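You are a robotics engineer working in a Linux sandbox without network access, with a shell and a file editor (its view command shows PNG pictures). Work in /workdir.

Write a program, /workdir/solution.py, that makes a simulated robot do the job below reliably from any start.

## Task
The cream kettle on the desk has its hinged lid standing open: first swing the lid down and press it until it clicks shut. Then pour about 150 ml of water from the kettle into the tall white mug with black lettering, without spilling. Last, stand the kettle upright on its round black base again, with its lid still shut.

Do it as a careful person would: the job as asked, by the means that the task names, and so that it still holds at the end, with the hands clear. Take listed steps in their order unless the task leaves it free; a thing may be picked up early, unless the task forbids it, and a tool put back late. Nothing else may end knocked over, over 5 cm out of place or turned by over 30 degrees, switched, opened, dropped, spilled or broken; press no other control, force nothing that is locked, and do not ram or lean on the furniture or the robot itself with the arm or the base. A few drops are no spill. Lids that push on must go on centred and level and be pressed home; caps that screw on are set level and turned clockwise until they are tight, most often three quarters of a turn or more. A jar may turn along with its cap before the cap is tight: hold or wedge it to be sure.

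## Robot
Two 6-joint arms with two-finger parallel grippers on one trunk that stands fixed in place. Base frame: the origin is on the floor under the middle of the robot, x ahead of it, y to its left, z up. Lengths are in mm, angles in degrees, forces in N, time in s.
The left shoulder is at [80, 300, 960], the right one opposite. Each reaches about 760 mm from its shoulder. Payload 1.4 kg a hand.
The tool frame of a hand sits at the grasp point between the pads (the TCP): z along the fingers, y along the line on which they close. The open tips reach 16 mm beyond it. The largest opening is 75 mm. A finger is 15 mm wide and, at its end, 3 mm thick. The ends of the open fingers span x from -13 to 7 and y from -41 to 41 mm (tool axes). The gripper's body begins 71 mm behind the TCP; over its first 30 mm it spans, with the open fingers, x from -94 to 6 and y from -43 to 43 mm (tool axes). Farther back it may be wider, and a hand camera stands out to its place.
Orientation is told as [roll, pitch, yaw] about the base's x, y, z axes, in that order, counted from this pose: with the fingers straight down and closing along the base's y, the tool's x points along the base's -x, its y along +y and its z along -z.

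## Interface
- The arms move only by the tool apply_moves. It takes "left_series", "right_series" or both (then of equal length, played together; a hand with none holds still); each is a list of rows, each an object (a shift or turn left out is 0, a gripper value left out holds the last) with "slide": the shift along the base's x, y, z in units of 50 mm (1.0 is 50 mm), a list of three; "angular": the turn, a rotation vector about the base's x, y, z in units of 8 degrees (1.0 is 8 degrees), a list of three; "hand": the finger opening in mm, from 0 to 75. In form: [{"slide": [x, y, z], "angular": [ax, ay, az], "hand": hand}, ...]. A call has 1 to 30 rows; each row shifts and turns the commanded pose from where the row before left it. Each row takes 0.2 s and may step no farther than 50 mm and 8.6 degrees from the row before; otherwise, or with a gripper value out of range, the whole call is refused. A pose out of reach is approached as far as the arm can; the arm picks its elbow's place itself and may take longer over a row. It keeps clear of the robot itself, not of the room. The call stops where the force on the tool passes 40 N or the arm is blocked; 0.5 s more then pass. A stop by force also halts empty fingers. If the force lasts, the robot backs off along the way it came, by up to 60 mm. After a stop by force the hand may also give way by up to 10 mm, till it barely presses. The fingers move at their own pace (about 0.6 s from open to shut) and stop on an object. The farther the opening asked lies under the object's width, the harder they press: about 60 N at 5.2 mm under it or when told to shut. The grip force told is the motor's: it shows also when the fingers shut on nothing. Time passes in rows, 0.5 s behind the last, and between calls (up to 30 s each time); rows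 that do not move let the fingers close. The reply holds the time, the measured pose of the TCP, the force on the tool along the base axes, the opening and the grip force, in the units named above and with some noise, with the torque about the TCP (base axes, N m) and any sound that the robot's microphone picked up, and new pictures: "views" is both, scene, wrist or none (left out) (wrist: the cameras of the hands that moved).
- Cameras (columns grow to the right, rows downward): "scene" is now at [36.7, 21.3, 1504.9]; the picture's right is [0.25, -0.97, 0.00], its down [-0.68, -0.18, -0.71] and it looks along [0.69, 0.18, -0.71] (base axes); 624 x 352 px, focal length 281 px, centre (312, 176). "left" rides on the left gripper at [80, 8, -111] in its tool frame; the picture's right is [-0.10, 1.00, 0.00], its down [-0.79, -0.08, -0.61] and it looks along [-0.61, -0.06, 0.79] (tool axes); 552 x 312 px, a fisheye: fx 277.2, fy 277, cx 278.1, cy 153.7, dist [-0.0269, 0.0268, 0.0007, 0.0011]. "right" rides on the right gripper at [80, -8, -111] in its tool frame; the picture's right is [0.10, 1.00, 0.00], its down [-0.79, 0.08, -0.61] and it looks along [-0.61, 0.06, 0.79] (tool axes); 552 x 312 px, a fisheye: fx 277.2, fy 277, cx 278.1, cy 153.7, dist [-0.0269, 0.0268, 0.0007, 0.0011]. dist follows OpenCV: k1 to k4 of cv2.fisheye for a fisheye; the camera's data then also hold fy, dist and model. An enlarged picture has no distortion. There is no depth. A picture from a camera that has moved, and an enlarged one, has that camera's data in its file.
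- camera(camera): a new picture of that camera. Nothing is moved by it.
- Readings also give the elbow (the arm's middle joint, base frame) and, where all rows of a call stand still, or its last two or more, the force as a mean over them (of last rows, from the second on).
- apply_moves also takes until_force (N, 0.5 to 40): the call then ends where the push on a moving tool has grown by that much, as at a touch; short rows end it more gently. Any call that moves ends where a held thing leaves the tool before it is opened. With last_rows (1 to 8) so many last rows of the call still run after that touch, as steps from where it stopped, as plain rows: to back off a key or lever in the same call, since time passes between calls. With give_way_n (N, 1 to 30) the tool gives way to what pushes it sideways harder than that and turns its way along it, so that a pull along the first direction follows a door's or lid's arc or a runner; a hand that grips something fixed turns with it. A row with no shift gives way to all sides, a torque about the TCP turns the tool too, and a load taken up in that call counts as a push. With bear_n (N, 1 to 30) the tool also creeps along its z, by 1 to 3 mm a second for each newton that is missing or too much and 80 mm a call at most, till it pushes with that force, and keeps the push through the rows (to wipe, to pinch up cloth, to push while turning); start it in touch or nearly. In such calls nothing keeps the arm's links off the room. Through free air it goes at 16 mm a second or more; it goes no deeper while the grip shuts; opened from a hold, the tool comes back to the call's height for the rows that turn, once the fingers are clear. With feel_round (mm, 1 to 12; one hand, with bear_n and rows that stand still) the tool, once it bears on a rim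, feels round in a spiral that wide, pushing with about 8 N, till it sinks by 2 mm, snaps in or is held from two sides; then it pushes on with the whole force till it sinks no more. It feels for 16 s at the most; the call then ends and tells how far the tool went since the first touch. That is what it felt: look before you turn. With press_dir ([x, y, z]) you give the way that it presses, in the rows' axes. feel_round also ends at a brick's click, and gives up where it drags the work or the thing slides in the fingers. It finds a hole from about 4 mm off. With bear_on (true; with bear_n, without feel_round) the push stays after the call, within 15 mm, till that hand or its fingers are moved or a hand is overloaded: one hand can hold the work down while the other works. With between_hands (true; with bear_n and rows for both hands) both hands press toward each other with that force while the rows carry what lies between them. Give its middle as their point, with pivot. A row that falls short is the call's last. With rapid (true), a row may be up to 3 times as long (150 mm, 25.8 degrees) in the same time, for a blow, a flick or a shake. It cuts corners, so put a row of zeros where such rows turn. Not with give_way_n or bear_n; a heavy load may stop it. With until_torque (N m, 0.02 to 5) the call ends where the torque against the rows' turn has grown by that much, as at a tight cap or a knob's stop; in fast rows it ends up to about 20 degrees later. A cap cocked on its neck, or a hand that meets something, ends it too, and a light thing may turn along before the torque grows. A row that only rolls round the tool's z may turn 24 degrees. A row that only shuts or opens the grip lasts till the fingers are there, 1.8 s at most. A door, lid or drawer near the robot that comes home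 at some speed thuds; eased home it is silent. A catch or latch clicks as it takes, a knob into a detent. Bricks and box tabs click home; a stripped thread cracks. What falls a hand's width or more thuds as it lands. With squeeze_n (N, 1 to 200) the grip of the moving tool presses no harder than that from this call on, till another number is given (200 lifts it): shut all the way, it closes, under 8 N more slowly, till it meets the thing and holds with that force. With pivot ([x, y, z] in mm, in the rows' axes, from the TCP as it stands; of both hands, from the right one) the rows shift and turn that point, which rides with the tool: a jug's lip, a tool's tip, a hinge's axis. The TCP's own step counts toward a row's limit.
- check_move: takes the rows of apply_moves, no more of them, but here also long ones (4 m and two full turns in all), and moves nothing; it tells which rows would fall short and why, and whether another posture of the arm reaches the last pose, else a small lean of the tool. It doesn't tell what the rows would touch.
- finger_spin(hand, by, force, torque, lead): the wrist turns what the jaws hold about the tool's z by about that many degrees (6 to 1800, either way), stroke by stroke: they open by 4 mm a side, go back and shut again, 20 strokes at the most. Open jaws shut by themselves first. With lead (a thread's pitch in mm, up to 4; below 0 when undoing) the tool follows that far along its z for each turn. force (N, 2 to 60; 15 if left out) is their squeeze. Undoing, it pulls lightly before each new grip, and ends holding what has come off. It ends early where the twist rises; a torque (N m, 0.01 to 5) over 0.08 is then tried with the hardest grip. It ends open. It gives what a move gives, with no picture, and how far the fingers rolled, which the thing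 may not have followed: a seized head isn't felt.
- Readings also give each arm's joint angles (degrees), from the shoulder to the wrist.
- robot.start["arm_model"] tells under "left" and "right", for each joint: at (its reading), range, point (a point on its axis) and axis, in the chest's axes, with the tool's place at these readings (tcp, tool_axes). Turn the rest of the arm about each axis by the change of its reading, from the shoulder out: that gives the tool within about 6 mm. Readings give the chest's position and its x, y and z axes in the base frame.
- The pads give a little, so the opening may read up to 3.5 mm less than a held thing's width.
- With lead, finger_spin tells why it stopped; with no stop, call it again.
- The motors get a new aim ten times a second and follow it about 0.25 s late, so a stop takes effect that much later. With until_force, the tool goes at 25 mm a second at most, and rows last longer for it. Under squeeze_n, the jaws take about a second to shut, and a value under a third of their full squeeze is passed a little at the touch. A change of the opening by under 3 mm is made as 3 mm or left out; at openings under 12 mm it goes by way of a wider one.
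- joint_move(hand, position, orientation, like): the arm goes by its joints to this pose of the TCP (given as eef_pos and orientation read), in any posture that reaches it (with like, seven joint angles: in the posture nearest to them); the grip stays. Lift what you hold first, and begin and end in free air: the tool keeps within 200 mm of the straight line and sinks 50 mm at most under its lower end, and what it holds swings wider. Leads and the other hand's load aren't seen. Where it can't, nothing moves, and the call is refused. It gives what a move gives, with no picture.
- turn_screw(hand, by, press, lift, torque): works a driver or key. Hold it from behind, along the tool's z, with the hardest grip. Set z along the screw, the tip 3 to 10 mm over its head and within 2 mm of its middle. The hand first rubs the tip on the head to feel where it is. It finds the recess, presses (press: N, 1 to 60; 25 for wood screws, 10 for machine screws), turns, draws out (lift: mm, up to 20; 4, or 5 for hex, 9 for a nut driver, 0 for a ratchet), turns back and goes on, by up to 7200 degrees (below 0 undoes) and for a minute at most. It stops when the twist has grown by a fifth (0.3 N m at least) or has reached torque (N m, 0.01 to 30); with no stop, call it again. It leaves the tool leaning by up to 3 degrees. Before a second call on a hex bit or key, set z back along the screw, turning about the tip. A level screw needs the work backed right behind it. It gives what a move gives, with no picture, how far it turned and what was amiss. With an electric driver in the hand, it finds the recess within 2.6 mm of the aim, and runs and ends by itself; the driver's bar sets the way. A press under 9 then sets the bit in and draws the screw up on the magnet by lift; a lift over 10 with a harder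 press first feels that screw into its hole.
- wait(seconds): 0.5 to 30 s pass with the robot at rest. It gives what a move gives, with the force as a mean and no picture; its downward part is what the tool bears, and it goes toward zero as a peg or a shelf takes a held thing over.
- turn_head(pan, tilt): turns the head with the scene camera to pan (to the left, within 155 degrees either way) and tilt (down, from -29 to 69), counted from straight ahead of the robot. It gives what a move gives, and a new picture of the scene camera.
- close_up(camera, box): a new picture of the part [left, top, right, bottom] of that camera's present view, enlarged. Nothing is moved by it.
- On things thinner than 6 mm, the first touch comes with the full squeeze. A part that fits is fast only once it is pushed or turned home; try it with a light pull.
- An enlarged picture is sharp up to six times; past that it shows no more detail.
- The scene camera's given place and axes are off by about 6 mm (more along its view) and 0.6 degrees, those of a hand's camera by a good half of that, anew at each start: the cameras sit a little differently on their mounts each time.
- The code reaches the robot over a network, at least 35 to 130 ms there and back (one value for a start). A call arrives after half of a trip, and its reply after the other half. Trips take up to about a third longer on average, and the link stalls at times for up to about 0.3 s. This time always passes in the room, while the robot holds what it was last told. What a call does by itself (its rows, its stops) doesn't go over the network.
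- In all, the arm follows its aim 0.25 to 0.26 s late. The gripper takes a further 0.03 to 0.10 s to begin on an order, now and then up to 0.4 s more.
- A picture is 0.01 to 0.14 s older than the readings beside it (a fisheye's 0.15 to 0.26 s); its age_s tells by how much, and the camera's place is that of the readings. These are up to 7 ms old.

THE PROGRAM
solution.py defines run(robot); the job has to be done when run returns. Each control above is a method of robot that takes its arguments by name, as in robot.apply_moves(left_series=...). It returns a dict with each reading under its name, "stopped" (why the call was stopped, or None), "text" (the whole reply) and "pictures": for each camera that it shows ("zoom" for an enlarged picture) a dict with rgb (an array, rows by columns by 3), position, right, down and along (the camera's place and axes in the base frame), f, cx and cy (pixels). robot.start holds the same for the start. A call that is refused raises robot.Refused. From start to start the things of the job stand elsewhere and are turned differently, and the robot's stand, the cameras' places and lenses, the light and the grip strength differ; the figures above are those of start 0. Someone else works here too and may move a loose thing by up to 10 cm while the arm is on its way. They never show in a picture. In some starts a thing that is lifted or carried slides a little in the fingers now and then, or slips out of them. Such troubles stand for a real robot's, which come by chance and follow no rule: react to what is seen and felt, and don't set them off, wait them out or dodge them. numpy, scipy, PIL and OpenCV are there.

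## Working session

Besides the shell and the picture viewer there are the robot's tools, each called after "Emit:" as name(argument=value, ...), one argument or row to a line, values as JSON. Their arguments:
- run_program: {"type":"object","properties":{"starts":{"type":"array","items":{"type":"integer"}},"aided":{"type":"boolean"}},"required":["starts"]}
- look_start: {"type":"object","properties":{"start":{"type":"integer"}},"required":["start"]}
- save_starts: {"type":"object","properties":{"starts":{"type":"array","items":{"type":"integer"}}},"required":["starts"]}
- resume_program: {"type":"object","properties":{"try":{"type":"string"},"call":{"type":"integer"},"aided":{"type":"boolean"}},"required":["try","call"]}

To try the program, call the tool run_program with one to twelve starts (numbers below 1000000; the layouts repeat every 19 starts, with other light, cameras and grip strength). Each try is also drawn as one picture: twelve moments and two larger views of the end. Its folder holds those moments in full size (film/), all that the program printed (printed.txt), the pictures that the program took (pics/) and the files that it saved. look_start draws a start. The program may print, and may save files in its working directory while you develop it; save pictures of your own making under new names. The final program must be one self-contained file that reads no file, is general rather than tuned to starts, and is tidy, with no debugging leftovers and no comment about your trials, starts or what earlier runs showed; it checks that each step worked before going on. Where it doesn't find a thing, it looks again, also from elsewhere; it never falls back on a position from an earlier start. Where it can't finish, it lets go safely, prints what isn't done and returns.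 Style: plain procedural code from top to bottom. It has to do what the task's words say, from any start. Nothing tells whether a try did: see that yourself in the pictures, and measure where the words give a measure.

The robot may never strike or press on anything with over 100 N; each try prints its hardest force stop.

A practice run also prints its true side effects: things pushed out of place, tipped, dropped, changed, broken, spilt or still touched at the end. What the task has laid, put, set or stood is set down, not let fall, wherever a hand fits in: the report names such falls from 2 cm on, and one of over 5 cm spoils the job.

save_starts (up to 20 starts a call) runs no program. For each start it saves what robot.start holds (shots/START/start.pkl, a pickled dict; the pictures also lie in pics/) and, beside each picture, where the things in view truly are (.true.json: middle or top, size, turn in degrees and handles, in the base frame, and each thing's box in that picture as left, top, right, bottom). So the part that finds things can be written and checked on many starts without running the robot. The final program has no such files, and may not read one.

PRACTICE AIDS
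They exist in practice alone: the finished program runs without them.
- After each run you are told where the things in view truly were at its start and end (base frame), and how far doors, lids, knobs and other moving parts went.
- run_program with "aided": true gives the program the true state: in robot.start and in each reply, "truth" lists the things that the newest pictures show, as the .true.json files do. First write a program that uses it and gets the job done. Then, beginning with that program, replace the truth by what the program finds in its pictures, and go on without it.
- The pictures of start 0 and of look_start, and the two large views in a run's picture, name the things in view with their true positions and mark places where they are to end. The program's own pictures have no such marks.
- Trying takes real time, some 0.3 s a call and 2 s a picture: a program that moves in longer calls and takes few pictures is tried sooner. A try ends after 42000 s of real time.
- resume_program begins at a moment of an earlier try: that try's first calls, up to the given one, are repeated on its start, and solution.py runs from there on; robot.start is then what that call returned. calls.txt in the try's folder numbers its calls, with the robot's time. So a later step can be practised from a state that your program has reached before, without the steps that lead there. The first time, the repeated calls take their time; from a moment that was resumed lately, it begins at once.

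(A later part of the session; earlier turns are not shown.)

View /workdir/v/sheet0.png

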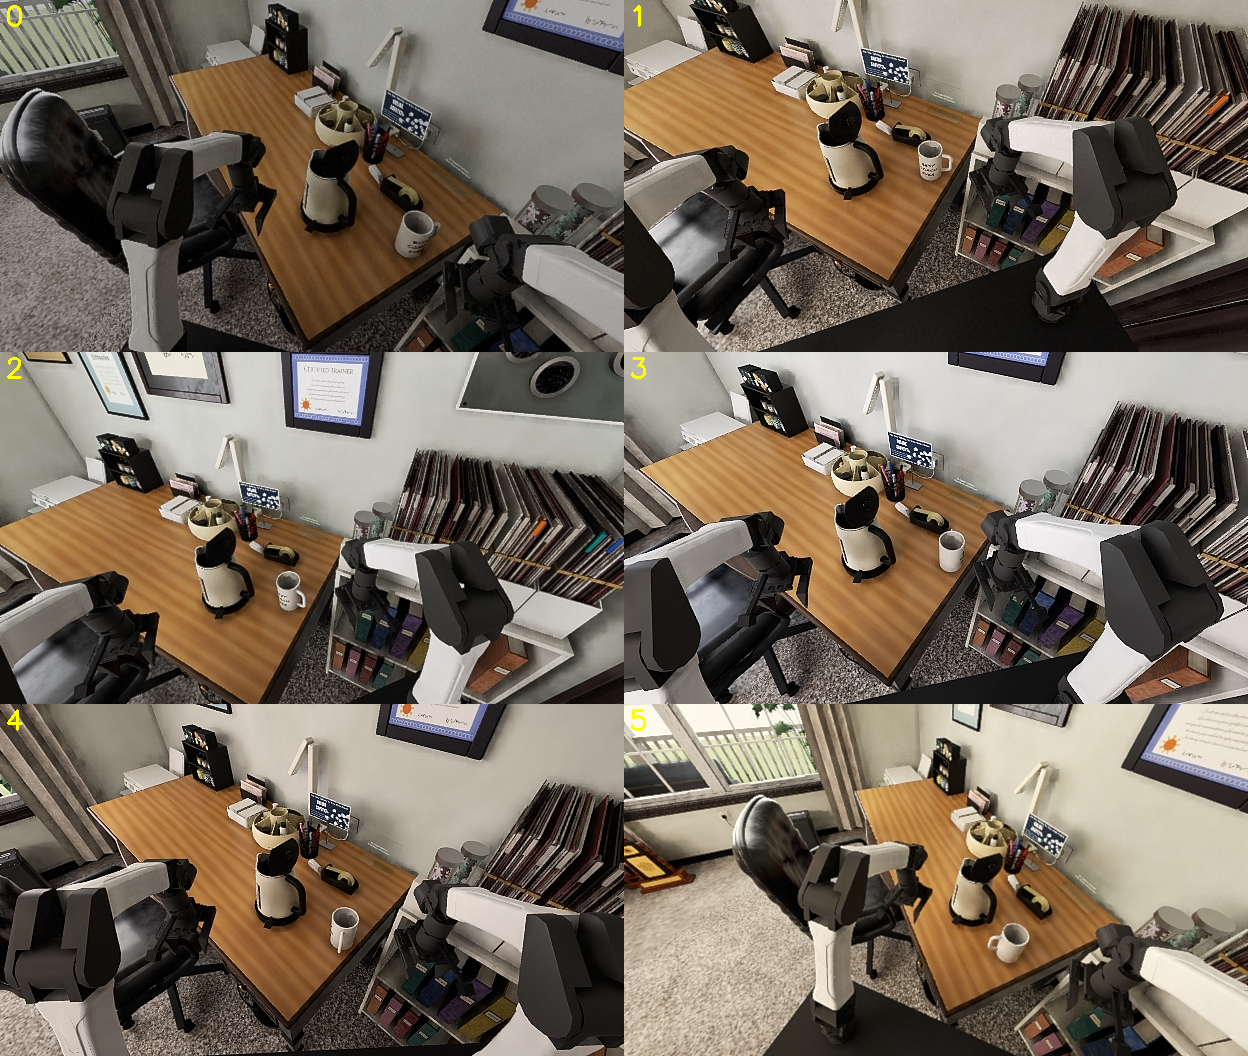

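View /workdir/v/sheet2.png

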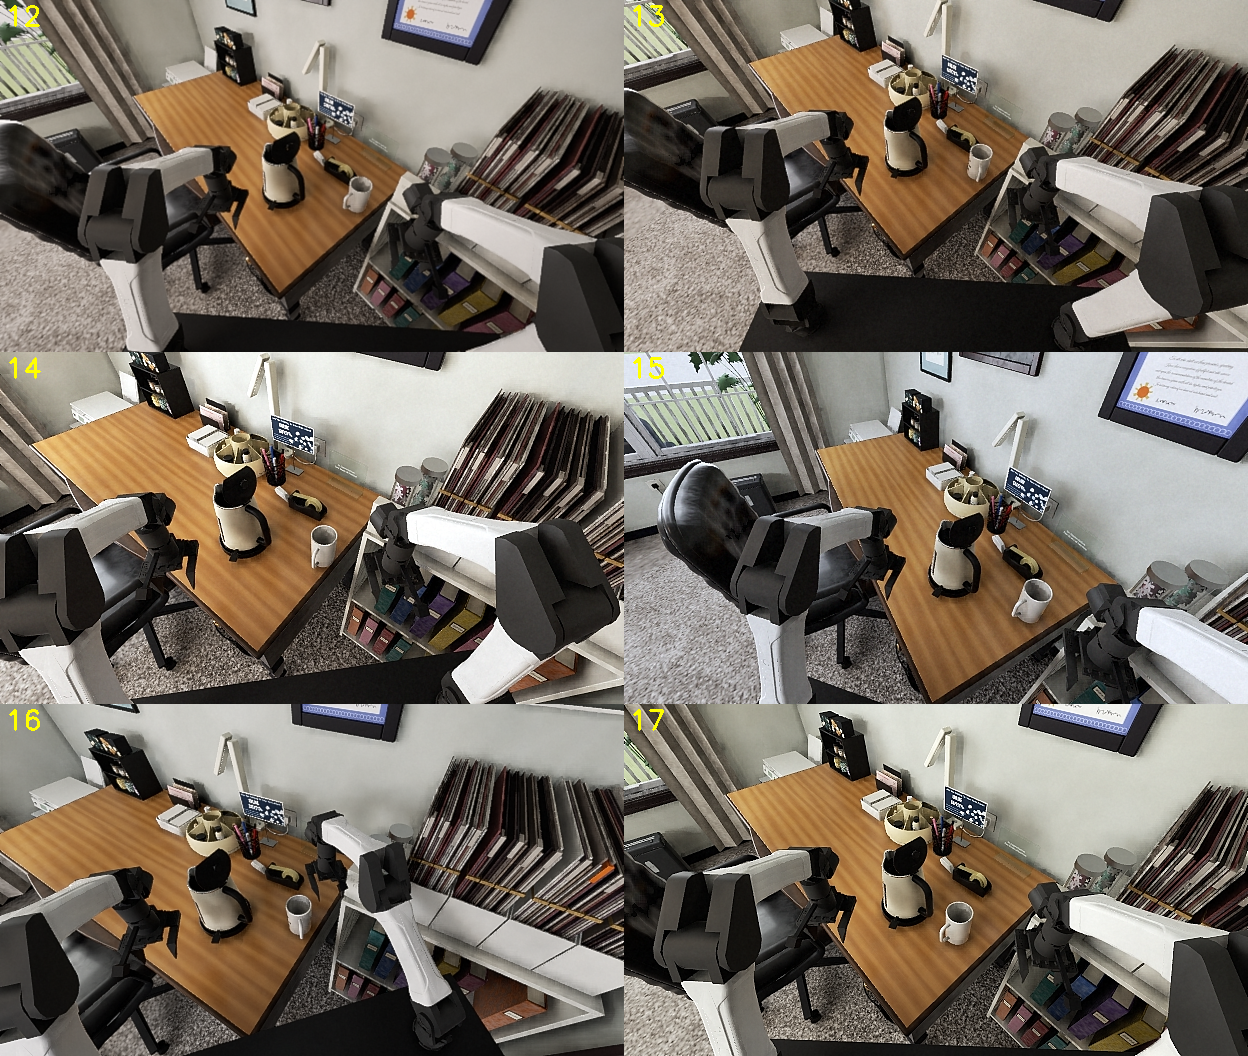

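```bash
cd /workdir; cat > solution.py <<'E'
import numpy as np
def proj(p,P):
    d=np.array(P,float)-p['position']
    z=d@p['along']
    return p['cx']+p['f']*(d@p['right'])/z, p['cy']+p['f']*(d@p['down'])/z
def run(robot):
    print(dir(robot))
    T={t['name']:t for t in robot.start['truth']} if isinstance(robot.start['truth'],list) else robot.start['truth']
    print(robot.start['truth'])
    r=robot.turn_head(pan=3,tilt=48)
    print(r['text'])
    p=r['pictures']['scene']
    for n,P,h in [('kettle',[600,105,900],55),('mug',[548,-165,813],30),('k2',[590,95,980],30),('k3',[560,80,820],30)]:
        u,v=proj(p,P)
        r=robot.close_up(camera='scene',box=[int(u-h*1.3),int(v-h),int(u+h*1.3),int(v+h)])
        print(r['text'])
        print({k:(v if k!='rgb' else v.shape) for k,v in r['pictures']['zoom'].items()})
E
```

```text
(no output)
```

Emit:
run_program(
  starts=[0],
  aided=true,
)

```text
start 0: the program ran to its end; ended at 2 s after 5 calls; force stops 0; side effects: none; picture: runs/002_start0/film.png
truly, at the start (base frame, mm): kettle lid middle [578.0, 82.0, 1022.0], turned to 81.7 degrees (shut 0.0, open 82.0); kettle middle [593.0, 98.0, 864.0], turned -135.0 degrees; tall mug middle [548.0, -165.0, 813.0], turned -65.0 degrees; word block middle [453.0, -318.0, 957.0], turned -135.0 degrees; kettle switch middle [508.0, 149.0, 788.0], turned to 0.0 degrees (shut 0.0, open 14.0); sequin jar middle [516.0, -368.0, 983.0], turned -135.0 degrees; sealed sequin tube middle [516.0, -368.0, 976.0], turned -135.0 degrees; kettle base middle [615.0, 120.0, 761.0], turned -135.0 degrees; sequin jar lid middle [516.0, -368.0, 1062.0], turned -135.0 degrees; sequin jar middle [544.0, -453.0, 983.0], turned -135.0 degrees; sealed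 sequin tube middle [544.0, -453.0, 976.0], turned -135.0 degrees; desk top right drawer middle [566.0, 125.0, 636.0], slid to 0.0 (shut 0.0, open 330.0); sequin jar lid middle [544.0, -453.0, 1062.0], turned -135.0 degrees; paper holder middle [477.0, -534.0, 1025.0], turned -135.0 degrees; banded paper bundle middle [506.0, -503.0, 1063.0], turned -135.0 degrees; banded paper bundle middle [486.0, -523.0, 1063.0], turned -135.0 degrees
truly, at the end (base frame, mm): kettle lid middle [578.0, 82.0, 1022.0], turned to 81.7 degrees (shut 0.0, open 82.0); kettle middle [593.0, 98.0, 864.0], turned -135.0 degrees; tall mug middle [548.0, -165.0, 813.0], turned -65.0 degrees; word block middle [453.0, -318.0, 957.0], turned -135.0 degrees; kettle switch middle [508.0, 149.0, 788.0], turned to 0.0 degrees (shut 0.0, open 14.0); sequin jar middle [516.0, -368.0, 983.0], turned -135.0 degrees; sealed sequin tube middle [516.0, -368.0, 976.0], turned -135.0 degrees; kettle base middle [615.0, 120.0, 761.0], turned -135.0 degrees; sequin jar lid middle [516.0, -368.0, 1062.0], turned -135.0 degrees; sequin jar middle [544.0, -453.0, 983.0], turned -135.0 degrees; sealed sequin tube middle [544.0, -453.0, 976.0], turned -135.0 degrees; desk top right drawer middle [566.0, 125.0, 636.0], slid to 0.0 (shut 0.0, open 330.0); sequin jar lid middle [544.0, -453.0, 1062.0], turned -135.0 degrees; paper holder middle [477.0, -534.0, 1025.0], turned -135.0 degrees; banded paper bundle middle [506.0, -503.0, 1063.0], turned -135.0 degrees; banded paper bundle middle [486.0, -523.0, 1063.0], turned -135.0 degrees
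truly, parts that move: kettle lid turns from 0 (shut) to 82 (open) degrees: 81.7 at the start, 81.7 to 81.7 on the way, 81.7 at the end; kettle switch turns from 0 (shut) to 14 (open) degrees: 0 at the start, 0 to 0 on the way, 0 at the end; desk top right drawer slides from 0 (shut) to 330 (open) mm: 0 at the start, 0 to 0 on the way, 0 at the end
ntre': [544.0, -453.0, 1062.0], 'size': [68.0, 68.0, 17.0], 'yaw': -135.0, 'tilt': 0, 'foot_top_z': [1054.0, 1071.0]}, {'name': 'paper holder', 'centre': [477.0, -534.0, 1025.0], 'size': [120.0, 330.0, 250.0], 'yaw': -135.0, 'tilt': 0, 'foot_top_z': [900.0, 1150.0]}, {'name': 'banded paper bundle', 'centre': [506.0, -503.0, 1063.0], 'size': [25.0, 312.0, 320.0], 'yaw': -135.0, 'tilt': 0, 'foot_top_z': [903.0, 1223.0]}, {'name': 'banded paper bundle', 'centre': [486.0, -523.0, 1063.0], 'size': [25.0, 312.0, 320.0], 'yaw': -135.0, 'tilt': 0, 'foot_top_z': [903.0, 1223.0]}]
time_s: 1.2
left_eef_pos: [399.3, 299.1, 885.3]
left_orientation: [0.3, -0.6, -0.6]
left_wrist_force: [-0.2, 0.8, 0.1]
left_wrist_torque: [-0.05, 0.03, 0.05]
left_opening: 75.0
left_grasp_force: 0.0
left_joint angles: [0.3, 26.7, 0.0, 93.1, 59.6, 90.3, -0.4]
left_elbow: [199.0, 299.0, 1196.0]
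right_eef_pos: [296.6, -246.2, 883.9]
right_orientation: [-0.5, 0.5, 0.3]
right_wrist_force: [-0.1, 0.9, 0.5]
right_wrist_torque: [-0.04, 0.0, 0.01]
right_opening: 75.0
right_grasp_force: 0.0
right_joint angles: [11.1, 7.8, 0.0, 118.8, 54.0, 90.3, 10.9]
right_elbow: [115.0, -288.9, 1222.0]
chest position: [-0.0, -0.1, 960.0]
chest axes: [[1.0, 0.0, 0.0], [0.0, 1.0, 0.0], [0.0, 0.0, 1.0]]
head pan, tilt: [3.1, 48.0]
3.20 times; it has an f, cx and cy of its own
{'position': array([  36.6,    4.4, 1500.5]), 'right': array([ 0.0533, -0.9986,  0.    ]), 'down': array([-0.7423, -0.0396, -0.6689]), 'along': array([ 0.6679,  0.0356, -0.7434]), 'f': 897.9, 'cx': 390.4, 'cy': 198.4, 'age_s': 0.037, 'rgb': (352, 624, 3)}
5.87 times; it has an f, cx and cy of its own
{'position': array([  36.6,    4.4, 1500.5]), 'right': array([ 0.0533, -0.9986,  0.    ]), 'down': array([-0.7423, -0.0396, -0.6689]), 'along': array([ 0.6679,  0.0356, -0.7434]), 'f': 1646.1, 'cx': -69.3, 'cy': 11.7, 'age_s': 0.014, 'rgb': (352, 624, 3)}
5.87 times; it has an f, cx and cy of its own
{'position': array([  36.6,    4.4, 1500.5]), 'right': array([ 0.0533, -0.9986,  0.    ]), 'down': array([-0.7423, -0.0396, -0.6689]), 'along': array([ 0.6679,  0.0356, -0.7434]), 'f': 1646.1, 'cx': 446.9, 'cy': 322.7, 'age_s': 0.025, 'rgb': (352, 624, 3)}
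5.87 times; it has an f, cx and cy of its own
{'position': array([  36.6,    4.4, 1500.5]), 'right': array([ 0.0533, -0.9986,  0.    ]), 'down': array([-0.7423, -0.0396, -0.6689]), 'along': array([ 0.6679,  0.0356, -0.7434]), 'f': 1646.1, 'cx': 405.9, 'cy': 58.7, 'age_s': 0.035, 'rgb': (352, 624, 3)}
```

```bash
cd /workdir; ls runs/002_start0 runs/002_start0/*/; cat runs/002_start0/calls.txt; head -c 1500 runs/002_start0/printed.txt; cat > tools/sheet.py <<'E'
import sys, cv2, numpy as np
out=sys.argv[1]; cols=int(sys.argv[2]); fs=sys.argv[3:]
ims=[cv2.imread(f) for f in fs]
H=max(i.shape[0] for i in ims); W=max(i.shape[1] for i in ims)
o=[]
for f,i in zip(fs,ims):
    c=np.zeros((H,W,3),np.uint8); c[:i.shape[0],:i.shape[1]]=i
    cv2.putText(c,f.split('/')[-1][:-4],(4,14),0,0.45,(0,255,255),1); o.append(c)
while len(o)%cols: o.append(np.zeros((H,W,3),np.uint8))
cv2.imwrite(out,np.vstack([np.hstack(o[j:j+cols]) for j in range(0,len(o),cols)]))
E
python3 tools/sheet.py v/a.png 2 runs/002_start0/pics/*zoom*.png
```

```text
runs/002_start0:
calls.txt
film
film.png
pics
printed.txt
solution.py

runs/002_start0/film/:
00_0s.png
01_0s.png
02_0s.png
03_1s.png
04_1s.png
05_1s.png
06_1s.png
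07_1s.png
08_1s.png
09_2s.png
10_2s.png
11_2s.png

runs/002_start0/pics/:
000_left.json
000_left.png
000_right.json
000_right.png
000_scene.json
000_scene.png
001_scene.json
001_scene.png
002_zoom.json
002_zoom.png
003_zoom.json
003_zoom.png
004_zoom.json
004_zoom.png
005_zoom.json
005_zoom.png
1 1.2 s turn_head
2 1.3 s close_up
3 1.4 s close_up
4 1.5 s close_up
5 1.6 s close_up
['Refused', '__class__', '__delattr__', '__dict__', '__dir__', '__doc__', '__eq__', '__firstlineno__', '__format__', '__ge__', '__getattr__', '__getattribute__', '__getstate__', '__gt__', '__hash__', '__init__', '__init_subclass__', '__le__', '__lt__', '__module__', '__ne__', '__new__', '__reduce__', '__reduce_ex__', '__repr__', '__setattr__', '__sizeof__', '__static_attributes__', '__str__', '__subclasshook__', '__weakref__', '_answer', '_n', 'start']
[{'name': 'kettle lid', 'centre': [578.0, 82.0, 1022.0], 'handles': [[563.0, 68.0, 1042.0]], 'moves': 'turns', 'axis': [0.71, -0.71, 0.0], 'pivot': [572.0, 77.0, 965.0], 'now': 81.7, 'shut_open': [0.0, 82.0]}, {'name': 'kettle', 'centre': [593.0, 98.0, 864.0], 'size': [219.0, 156.0, 196.0], 'yaw': -135.0, 'tilt': 0, 'foot_top_z': [766.0, 962.0], 'handles': [[527.0, 32.0, 879.0]]}, {'name': 'tall mug', 'centre': [548.0, -165.0, 813.0], 'size': [119.0, 80.0, 125.0], 'yaw': -65.0, 'tilt': 0, 'foot_top_z': [750.0, 875.0], 'handles': [[570.0, -213.0, 821.0]]}, {'name': 'word block', 'centre': [453.0, -318.0, 957.0], 'size': [104.0, 36.0, 115.0], 'yaw': -135.0, 'tilt': 0, 'foot_top_z': [900.0, 1015.0]}, {'name': 'kettle switch', 'centre': [508.0, 149.0, 788.0], 'handles': [[503.0, 151.0, 792.0]], 'moves': 'turns', 'axis': [-0.26, -0.97, 0.0], 'pivot': [545.0, 139.0, 788.0], 'now': 0.0, 'shut_open': [0.0, 14.0]}, {'name': 'sequin jar', 'centre': [516.0, -368.0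, 983.0], 'size': [60.0, 60.0, 167.0], 'yaw': -135.0, 'tilt': 0, 'foot_top_z
```

View /workdir/v/a.png

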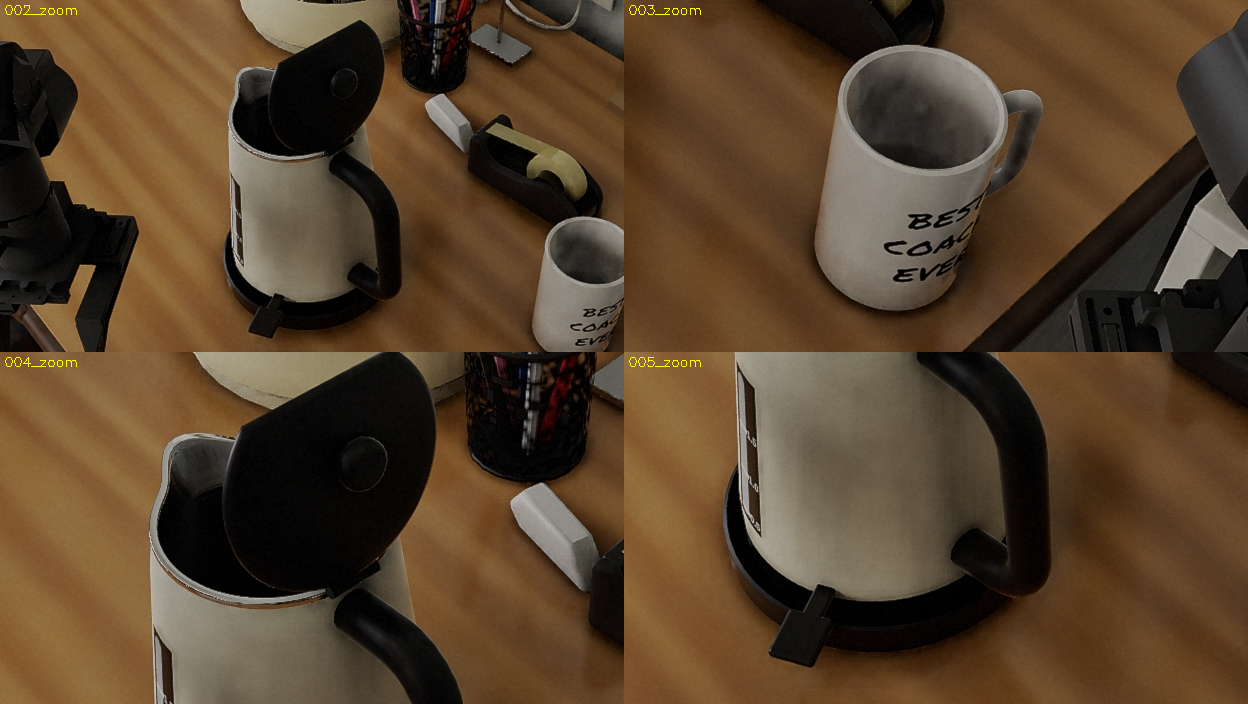

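View /workdir/runs/002_start0/film.png

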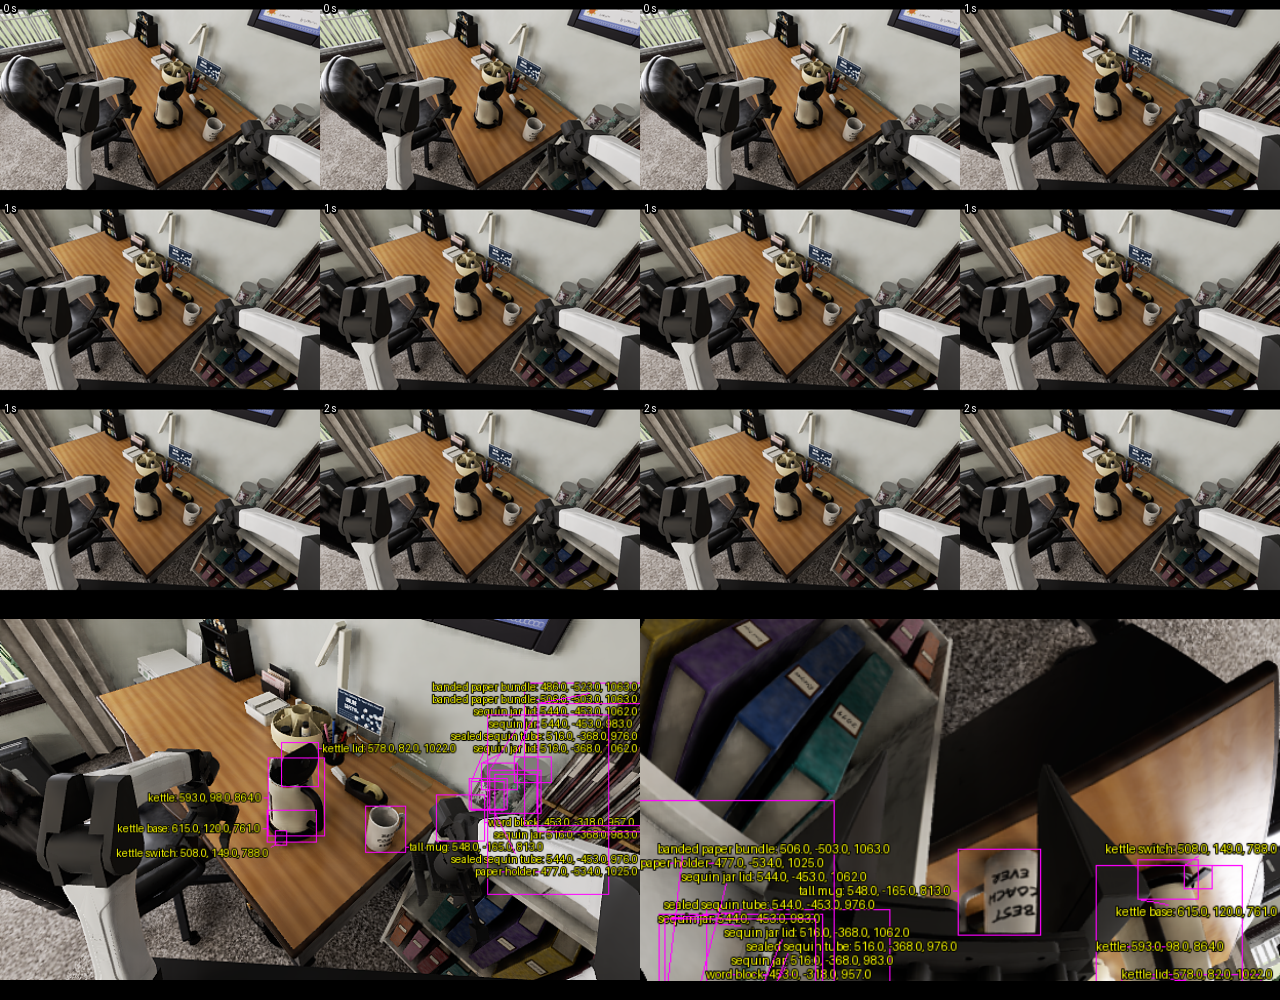

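```bash
cd /workdir; cat > tools/kin.py <<'E'
import numpy as np, pickle
from scipy.spatial.transform import Rotation as Rot
from scipy.optimize import least_squares
S=pickle.load(open('/workdir/shots/0/start.pkl','rb'))
AM=S['arm_model']; CH=np.array([0,0,960.])
R0=np.diag([-1.,1,-1])
def rpy(r,p,y): return Rot.from_euler('xyz',[r,p,y],degrees=True).as_matrix()@R0
def fk(h,q,full=False):
    m=AM[h]; R=np.eye(3); t=np.zeros(3); pts=[]; axs=[]
    for i in range(7):
        a=np.array(m['axis'][i]); c=np.array(m['point'][i])
        pts.append(R@c+t+CH); axs.append(R@a)
        if not a.any(): continue
        Ri=Rot.from_rotvec(a/np.linalg.norm(a)*np.radians(q[i]-m['at'][i])).as_matrix()
        t=R@(c-Ri@c)+t; R=R@Ri
    p=R@np.array(m['tcp'])+t+CH; Rt=R@np.array(m['tool_axes']).T
    return (p,Rt,np.array(pts),np.array(axs)) if full else (p,Rt)
IDX=[0,1,3,4,5,6]
def ik(h,p,R,q0=None):
    m=AM[h]; q0=np.array(m['at'] if q0 is None else q0,float)
    rg=np.array(m['range'])[IDX]
    def f(x):
        q=np.zeros(7); q[IDX]=x
        a,b=fk(h,q)
        return np.r_[a-p,300*Rot.from_matrix(b@R.T).as_rotvec()]
    r=least_squares(f,np.clip(q0[IDX],rg[:,0]+.1,rg[:,1]-.1),bounds=(rg[:,0],rg[:,1]))
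    q=np.zeros(7); q[IDX]=r.x
    return q,np.linalg.norm(r.fun)
def look_R(cam_along, cam_down_hint, h):
    s=1 if h=='left' else -1
    Rc=np.array([[-0.10*s,1,0],[-0.79,-0.08*s,-0.61],[-0.61,-0.06*s,0.79]]).T
    u,_,v=np.linalg.svd(Rc); Rc=u@v
    a=np.array(cam_along,float); a/=np.linalg.norm(a)
    d=np.array(cam_down_hint,float); d-=a*(a@d); d/=np.linalg.norm(d)
    return np.c_[np.cross(d,a),d,a]@Rc.T
E
python3 - <<'E'
import sys; sys.path.insert(0,'tools')
from kin import *
np.set_printoptions(precision=1,suppress=True,linewidth=150)
print(fk('right',[0,0,0,0,0,90,0],True))
# grasp poses
for K in [(615,120),(651,85),(651,156),(686,120),(580,156),(615,191)]:
    for el,r,z in [(30,125,890),(45,115,915),(60,100,925),(90,128,870)]:
        p=np.array([K[0]-r*.707,K[1]-r*.707,z]); R=rpy(0,-(90-el),45)
        print(K,el,*ik('right',p,R))
E
```

```text
(array([  64. , -299.9, 1709.4]), array([[ 1., -0.,  0.],
       [ 0.,  1.,  0.],
       [ 0., -0.,  1.]]), array([[  60. , -300. ,  919.1],
       [  80. , -300. ,  960. ],
       [  80. , -300. ,  960. ],
       [  80. , -300. , 1224. ],
       [  19.9, -299.9, 1469.1],
       [ -19.6, -300. , 1543.2],
       [  19.9, -300. , 1578.4]]), array([[ 0.,  0.,  1.],
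       [-0.,  1.,  0.],
       [ 0.,  0.,  0.],
       [-0.,  1.,  0.],
       [-0.,  1.,  0.],
       [ 1.,  0.,  0.],
       [ 0.,  0.,  1.]]))
(615, 120) 30 [ 32.8  34.9   0.   99.2 -13.5  79.5  -6.2] 2.0399464754956675e-13
(615, 120) 45 [33.9 41.9  0.  71.  22.7 82.2 -7.9] 5.072769896007827e-14
(615, 120) 60 [35.1 68.5  0.  13.8 66.5 85.1 -8.5] 13.122838718168293
(615, 120) 90 [36.1 74.5  0.  13.8 82.8 90.1 -9.2] 75.93104025801382
(651, 85) 30 [ 26.8  37.6   0.   94.4 -10.7  74.3  -9.3] 5.605507667458552e-12
(651, 85) 45 [ 28.4  45.4   0.   64.8  26.   78.4 -11.9] 1.2409408310768192e-13
(651, 85) 60 [ 30.1  68.9   0.   13.8  65.5  82.6 -12.8] 21.90716706981302
(651, 85) 90 [ 31.5  74.7   0.   13.8  81.7  90.1 -13.9] 83.85985540388155
(651, 156) 30 [34.  44.9  0.  81.8 -6.2 80.5 -5.5] 6.882037047937581e-13
(651, 156) 45 [34.9 57.9  0.  42.2 35.3 82.9 -7.1] 4.1926704171353737e-13
(651, 156) 60 [35.9 70.5  0.  13.8 60.1 85.5 -7.6] 49.5313128130224
(651, 156) 90 [36.8 75.3  0.  13.8 77.4 90.1 -8.6] 114.0751110269016
(686, 120) 30 [28.5 47.4  0.  77.1 -3.4 75.8 -8.4] 2.39573395300789e-12
(686, 120) 45 [ 29.9  64.    0.   30.4  41.6  79.4 -10.8] 1.8254278709847656e-13
(686, 120) 60 [ 31.3  70.8   0.   13.8  59.3  83.3 -11.4] 56.69444026038123
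(686, 120) 90 [ 32.5  75.4   0.   13.8  76.4  90.1 -13.1] 120.36673397128439
(580, 156) 30 [ 39.2  33.6   0.  101.6 -15.   85.   -2.9] 1.1915110836011733e-13
(580, 156) 45 [39.7 40.2  0.  73.9 21.  86.3 -3.8] 1.4807016985149114e-13
(580, 156) 60 [40.3 68.3  0.  13.8 67.  87.6 -4.1] 8.713031774147984
(580, 156) 90 [40.7 74.4  0.  13.8 83.4 90.  -4.4] 72.08235487005022
(615, 191) 30 [39.7 43.2  0.  84.9 -8.  85.5 -2.6] 2.8394365578954625e-13
(615, 191) 45 [40.2 54.7  0.  48.2 32.2 86.6 -3.4] 3.3410816915578397e-13
(615, 191) 60 [40.7 70.2  0.  13.8 60.7 87.9 -3.6] 44.48492443058701
(615, 191) 90 [41.1 75.2  0.  13.8 78.  90.  -4.1] 109.51889921467658
```

```bash
cd /workdir; cat > tools/lib0.py <<'E'
import numpy as np, pickle
from scipy.spatial.transform import Rotation as Rot
np.set_printoptions(precision=1,suppress=True,linewidth=170)
R0=np.diag([-1.,1,-1])
def rpy(r,p,y): return Rot.from_euler('xyz',[r,p,y],degrees=True).as_matrix()@R0
def torpy(R): return Rot.from_matrix(R@R0).as_euler('xyz',degrees=True)
def aim(yaw,el,roll=0): return rpy(0,-(90-el),yaw)@Rot.from_euler('z',roll,degrees=True).as_matrix()
def rot(axis,deg): a=np.array(axis,float); return Rot.from_rotvec(a/np.linalg.norm(a)*np.radians(deg)).as_matrix()
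CMD={}; LOG=[]; ST={}
def init(robot):
    ST['r']=robot.start
    for h in('left','right'): CMD[h]=pose(robot.start,h)
def pose(r,h): return np.array(r[h+'_eef_pos'],float),rpy(*r[h+'_orientation'])
def show(r,h,tag=''):
    p,R=pose(r,h); c,Rc=CMD[h]
    extra=[l for l in r['text'].split('\n') if not l.startswith(('left_','right_','chest','head','time_s'))]
    print(f"#{len(LOG)} {tag} t={r['time_s']} {h[0]} p={p} dp={p-c} dR={np.degrees(Rot.from_matrix(R@Rc.T).as_rotvec())} F={r[h+'_wrist_force']} T={r[h+'_wrist_torque']} o={r[h+'_opening']} g={r[h+'_grasp_force']} q={np.round(r[h+'_joint angles']).astype(int)} {r['stopped'] or ''} {extra or ''}")
def rec(r):
    ST['r']=r
    LOG.append({k:(v if k!='pictures' else {c:{a:b for a,b in p.items() if a!='rgb'} for c,p in v.items()}) for k,v in r.items()}); return r
def path(robot,h,poses,hand=None,tag='',**kw):
    p,R=CMD[h]; rows=[]
    for q,Q in poses:
        row={'slide':((q-p)/50).tolist(),'angular':(np.degrees(Rot.from_matrix(Q@R.T).as_rotvec())/8).tolist()}
        if hand is not None: row['hand']=hand
        rows.append(row); p,R=q,Q
    CMD[h]=(p,R)
    for i in range(0,len(rows),30):
        k=dict(kw)
        if i+30<len(rows): k.pop('views',None)
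        r=rec(robot.apply_moves(**{h+'_series':rows[i:i+30]},**k))
        if r['stopped']: CMD[h]=pose(r,h); break
    show(r,h,tag); return r
def go(robot,h,q=None,Q=None,step=30,turn=6,hold=0,**kw):
    p,R=CMD[h]; q=p if q is None else np.array(q,float); Q=R if Q is None else Q
    w=Rot.from_matrix(Q@R.T).as_rotvec()
    n=int(max(1,np.ceil(np.linalg.norm(q-p)/step),np.ceil(np.degrees(np.linalg.norm(w))/turn)))
    return path(robot,h,[(p+(q-p)*i/n,Rot.from_rotvec(w*i/n).as_matrix()@R) for i in range(1,n+1)]+[(q,Q)]*hold,**kw)
def proj(p,P):
    d=np.array(P,float)-p['position']; x,y,z=d@p['right'],d@p['down'],d@p['along']
    if p.get('model')=='fisheye':
        r=np.hypot(x,y); t=np.arctan2(r,z); k=p['dist']; t=t*(1+k[0]*t**2+k[1]*t**4+k[2]*t**6+k[3]*t**8)
        return p['cx']+p['f']*t*x/r,p['cy']+p['fy']*t*y/r
    return p['cx']+p['f']*x/z, p['cy']+p['f']*y/z
def head(robot,pan,tilt):
    r=rec(robot.turn_head(pan=pan,tilt=tilt)); ST['scene']=r['pictures']['scene']; return r
def zoom(robot,P,half,cam='scene',pic=None):
    p=pic or ST['scene']; u,v=proj(p,P); h=half*p['f']/np.linalg.norm(np.array(P)-p['position'])
    H,W=p['rgb'].shape[:2]; w=h*W/H
    u=np.clip(u,w,W-w); v=np.clip(v,h,H-h)
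    return rec(robot.close_up(camera=cam,box=[float(u-w),float(v-h),float(u+w),float(v+h)]))
def truth(r,n): return [t for t in r['truth'] if t['name']==n][0]
def save(): pickle.dump(LOG,open('log.pkl','wb'))
FW=np.array([1,1,0])/2**.5; LF=np.array([-1,1,0])/2**.5; UP=np.array([0,0,1.])
E
cat > exp1.py <<'E'
def run(robot):
    init(robot)
    K=np.array(truth(robot.start,'kettle base')['centre']); K[2]=0
    head(robot,8,48)
    # side views of the kettle with the left camera
    for yaw,el,d,z in [(-45,45,220,900),(-45,45,220,980),(-20,50,200,1000),(-30,75,170,1080)]:
        dirn=np.array([np.cos(np.radians(yaw)),np.sin(np.radians(yaw)),0])
        P=K-30*FW-d*dirn+UP*z
        r=go(robot,'left',P,aim(yaw,el),hold=2,views='wrist')
        pic=r['pictures']['left']
        zoom(robot,K-30*FW+UP*880,130,'left',pic)
        zoom(robot,P-aim(yaw,el)[:,2]*60,110)
    go(robot,'left',[380,300,1000],aim(-20,60))
    for roll in (0,45,90):
        r=go(robot,'right',[400,-80,1100],aim(60,0,roll),hold=2,views='wrist',hand=30)
        zoom(robot,np.array([400,-80,1100])-aim(60,0)[:,2]*70,110)
    save()
E
cat tools/lib0.py exp1.py > solution.py
```

```text
(no output)
```

Emit:
run_program(
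  starts=[0],
  aided=true,
)

```text
start 0: the program ran to its end; ended at 22 s after 20 calls; force stops 0; side effects: none; picture: runs/003_start0/film.png
truly, at the start (base frame, mm): kettle lid middle [578.0, 82.0, 1022.0], turned to 81.7 degrees (shut 0.0, open 82.0); kettle middle [593.0, 98.0, 864.0], turned -135.0 degrees; tall mug middle [548.0, -165.0, 813.0], turned -65.0 degrees; word block middle [453.0, -318.0, 957.0], turned -135.0 degrees; kettle switch middle [508.0, 149.0, 788.0], turned to 0.0 degrees (shut 0.0, open 14.0); sequin jar middle [516.0, -368.0, 983.0], turned -135.0 degrees; sealed sequin tube middle [516.0, -368.0, 976.0], turned -135.0 degrees; kettle base middle [615.0, 120.0, 761.0], turned -135.0 degrees; sequin jar lid middle [516.0, -368.0, 1062.0], turned -135.0 degrees; sequin jar middle [544.0, -453.0, 983.0], turned -135.0 degrees; sealed sequin tube middle [544.0, -453.0, 976.0], turned -135.0 degrees; desk top right drawer middle [566.0, 125.0, 636.0], slid to 0.0 (shut 0.0, open 330.0); sequin jar lid middle [544.0, -453.0, 1062.0], turned -135.0 degrees; paper holder middle [477.0, -534.0, 1025.0], turned -135.0 degrees; banded paper bundle middle [506.0, -503.0, 1063.0], turned -135.0 degrees; banded paper bundle middle [486.0, -523.0, 1063.0], turned -135.0 degrees
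truly, at the end (base frame, mm): kettle lid middle [578.0, 82.0, 1022.0], turned to 81.7 degrees (shut 0.0, open 82.0); kettle middle [593.0, 98.0, 864.0], turned -135.0 degrees; tall mug middle [548.0, -165.0, 813.0], turned -65.0 degrees; kettle switch middle [508.0, 149.0, 788.0], turned to 0.0 degrees (shut 0.0, open 14.0); word block middle [453.0, -318.0, 957.0], turned -135.0 degrees; sequin jar lid middle [516.0, -368.0, 1062.0], turned -135.0 degrees; sealed sequin tube middle [516.0, -368.0, 976.0], turned -135.0 degrees; sequin jar middle [516.0, -368.0, 983.0], turned -135.0 degrees; kettle base middle [615.0, 120.0, 761.0], turned -135.0 degrees; sequin jar lid middle [544.0, -453.0, 1062.0], turned -135.0 degrees; sealed sequin tube middle [544.0, -453.0, 976.0], turned -135.0 degrees; sequin jar middle [544.0, -453.0, 983.0], turned -135.0 degrees; banded paper bundle middle [506.0, -503.0, 1063.0], turned -135.0 degrees
truly, parts that move: kettle lid turns from 0 (shut) to 82 (open) degrees: 81.7 at the start, 81.7 to 81.7 on the way, 81.7 at the end; kettle switch turns from 0 (shut) to 14 (open) degrees: 0 at the start, 0 to 0 on the way, 0 at the end; desk top right drawer slides from 0 (shut) to 330 (open) mm: 0 at the start, 0 to 0 on the way, 0 at the end
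#2  t=4.3 l p=[437.2 255.5 895.8] dp=[-1.   1.1 -4.2] dR=[-0.   0.9  0.1] F=[2.8, -0.5, -0.3] T=[0.0, 0.05, 0.03] o=75.0 g=0.0 q=[ -3   7   0 123  16  58 -38]  ["left joints allow a turn about the tool's z of: [80.0, -160.0]"]
#5  t=6.1 l p=[438.2 256.5 972.8] dp=[-0.   2.1 -7.2] dR=[0.  1.1 0. ] F=[0.5, -1.4, -2.2] T=[0.05, -0.02, 0.04] o=75.0 g=0.1 q=[ -3   2   0 110  35  58 -38]  ["left joints allow a turn about the tool's z of: [80.0, -160.0]"]
#8  t=8.3 l p=[402.9 168.5 993. ] dp=[-2.9  1.3 -7. ] dR=[-0.   0.6 -0.6] F=[-0.2, -0.5, -2.4] T=[-0.03, -0.04, -0.05] o=75.0 g=0.0 q=[ 21  -5   0 112  33  90   0]  ["left joints allow a turn about the tool's z of: [120.0, -120.0]"]
#11  t=10.1 l p=[ 450.1  176.7 1070.6] dp=[ 3.5 -7.1 -9.4] dR=[-1.8 -4.9  1.3] F=[-9.3, 2.1, -8.4] T=[-0.08, -0.37, 0.06] o=75.0 g=0.1 q=[ 17  28   0  47  84  87 -11]  ['left hand out of reach, approached as far as the arm can: row 5 (row 5: joint 4 at its end (1 is at the shoulder); short by 10.0 mm and 3.0 degrees)', "left joints allow a turn about the tool's z of: [110.0, -130.0]"]
#14  t=12.0 l p=[373.2 297.5 990.9] dp=[-6.8 -2.5 -9.1] dR=[-1.  -1.9  1.4] F=[2.5, -0.5, 3.4] T=[0.04, 0.11, 0.1] o=75.0 g=0.1 q=[ -3 -10   0 114  46  78 -18]  ["left joints allow a turn about the tool's z of: [100.0, -140.0]"]
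#15  t=16.7 r p=[ 399.4  -81.4 1102.3] dp=[-0.6 -1.4  2.3] dR=[-0.2 -0.1 -0.3] F=[0.0, 0.0, 1.8] T=[-0.02, 0.1, -0.05] o=29.5 g=0.1 q=[ 16 -16   0 135 -29  47   0]  ["right joints allow a turn about the tool's z of: [110.0, -110.0]"]
#17  t=19.4 r p=[ 399.2  -80.6 1097.7] dp=[-0.8 -0.6 -2.3] dR=[-0.4  0.4 -0.4] F=[-2.3, 0.3, -0.3] T=[-0.03, 0.03, -0.08] o=29.5 g=0.0 q=[ 12  -9   0 134 -34  42  44]  ["right joints allow a turn about the tool's z of: [70.0, -160.0]"]
#19  t=22.1 r p=[ 400.2  -79.6 1103.1] dp=[0.2 0.4 3.1] dR=[-0.1 -0.6 -0.1] F=[0.5, 0.4, 2.2] T=[-0.06, 0.0, -0.01] o=29.5 g=0.0 q=[ 10  -3   0 136 -43  41  90]  ["right joints allow a turn about the tool's z of: [20.0, -200.0]"]
```

```bash
cd /workdir; ls runs/003_start0 runs/003_start0/pics | grep -v json | tr '\n' ' '; P=runs/003_start0/pics; python3 tools/sheet.py v/a.png 2 $P/002_left.png $P/003_zoom.png $P/005_left.png $P/006_zoom.png $P/008_left.png $P/009_zoom.png  $P/011_left.png $P/012_zoom.png;  python3 tools/sheet.py v/b.png 2 $P/004_zoom.png $P/010_zoom.png $P/016_zoom.png $P/018_zoom.png $P/020_zoom.png $P/015_right.png
```

```text
runs/003_start0: calls.txt film film.png log.pkl pics printed.txt solution.py  runs/003_start0/pics: 000_left.png 000_right.png 000_scene.png 001_scene.png 002_left.png 003_zoom.png 004_zoom.png 005_left.png 006_zoom.png 008_zoom.png 009_left.png 010_zoom.png 011_zoom.png 012_left.png 013_zoom.png 014_zoom.png 017_right.png 018_zoom.png 019_right.png 021_zoom.png 022_right.png 023_zoom.png [ WARN:0@0.113] global loadsave.cpp:275 findDecoder imread_('runs/003_start0/pics/008_left.png'): can't open/read file: check file path/integrity
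[ WARN:0@0.113] global loadsave.cpp:275 findDecoder imread_('runs/003_start0/pics/009_zoom.png'): can't open/read file: check file path/integrity
[ WARN:0@0.113] global loadsave.cpp:275 findDecoder imread_('runs/003_start0/pics/011_left.png'): can't open/read file: check file path/integrity
[ WARN:0@0.113] global loadsave.cpp:275 findDecoder imread_('runs/003_start0/pics/012_zoom.png'): can't open/read file: check file path/integrity
Traceback (most recent call last):
  File "/workdir/tools/sheet.py", line 4, in <module>
    H=max(i.shape[0] for i in ims); W=max(i.shape[1] for i in ims)
  File "/workdir/tools/sheet.py", line 4, in <genexpr>
    H=max(i.shape[0] for i in ims); W=max(i.shape[1] for i in ims)
          ^^^^^^^
AttributeError: 'NoneType' object has no attribute 'shape'
[ WARN:0@0.059] global loadsave.cpp:275 findDecoder imread_('runs/003_start0/pics/016_zoom.png'): can't open/read file: check file path/integrity
[ WARN:0@0.070] global loadsave.cpp:275 findDecoder imread_('runs/003_start0/pics/020_zoom.png'): can't open/read file: check file path/integrity
[ WARN:0@0.070] global loadsave.cpp:275 findDecoder imread_('runs/003_start0/pics/015_right.png'): can't open/read file: check file path/integrity
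Traceback (most recent call last):
  File "/workdir/tools/sheet.py", line 4, in <module>
    H=max(i.shape[0] for i in ims); W=max(i.shape[1] for i in ims)
  File "/workdir/tools/sheet.py", line 4, in <genexpr>
    H=max(i.shape[0] for i in ims); W=max(i.shape[1] for i in ims)
          ^^^^^^^
AttributeError: 'NoneType' object has no attribute 'shape'
```

View /workdir/v/a.png

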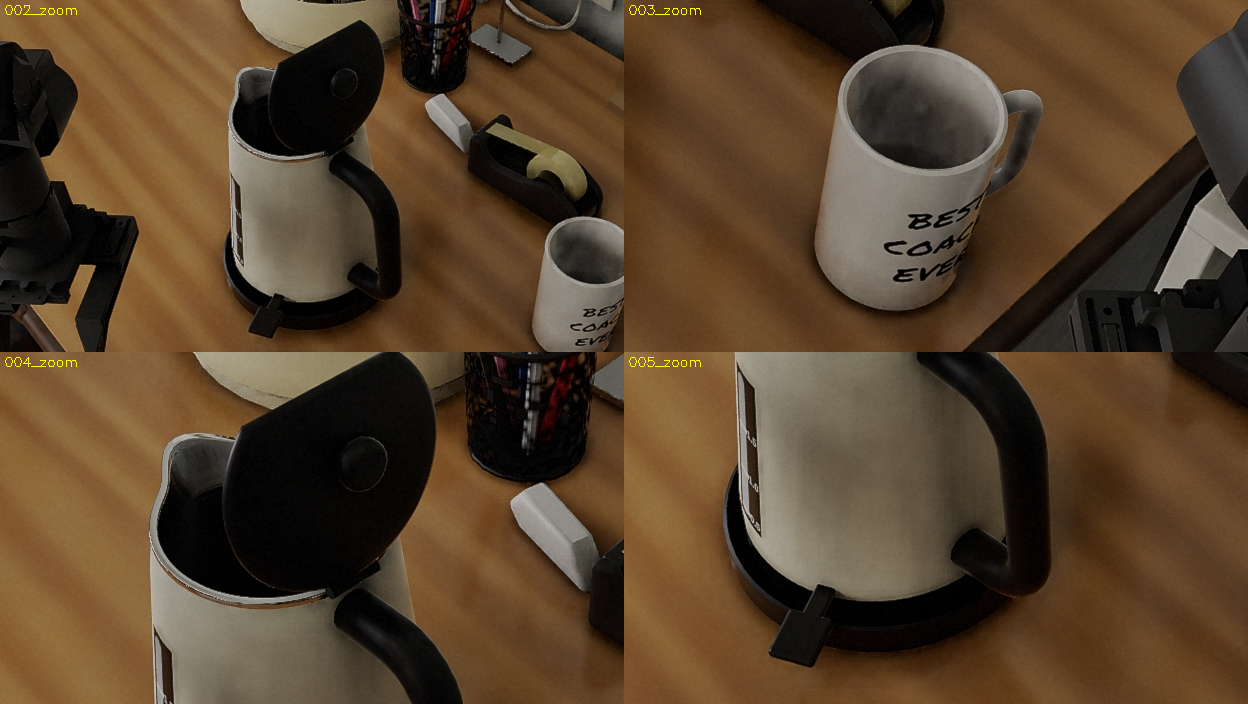

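View /workdir/v/b.png

```text
The path /workdir/v/b.png does not exist. Please provide a valid path.
```

```bash
cd /workdir; P=runs/003_start0/pics; python3 tools/sheet.py v/a.png 2 $P/002_left.png $P/003_zoom.png $P/005_left.png $P/006_zoom.png $P/009_left.png $P/010_zoom.png  $P/012_left.png $P/013_zoom.png;  python3 tools/sheet.py v/b.png 2 $P/004_zoom.png $P/011_zoom.png $P/018_zoom.png $P/021_zoom.png $P/023_zoom.png $P/017_right.png; cat $P/003_zoom.json
```

```text
{"position": [347.4, 356.7, 918.8], "right": [0.752, 0.6567, 0.0577], "down": [0.0473, -0.1411, 0.9889], "along": [0.6575, -0.7409, -0.1371], "f": 342.4, "cx": 253.3, "cy": 262.7, "age_s": 0.231}
```

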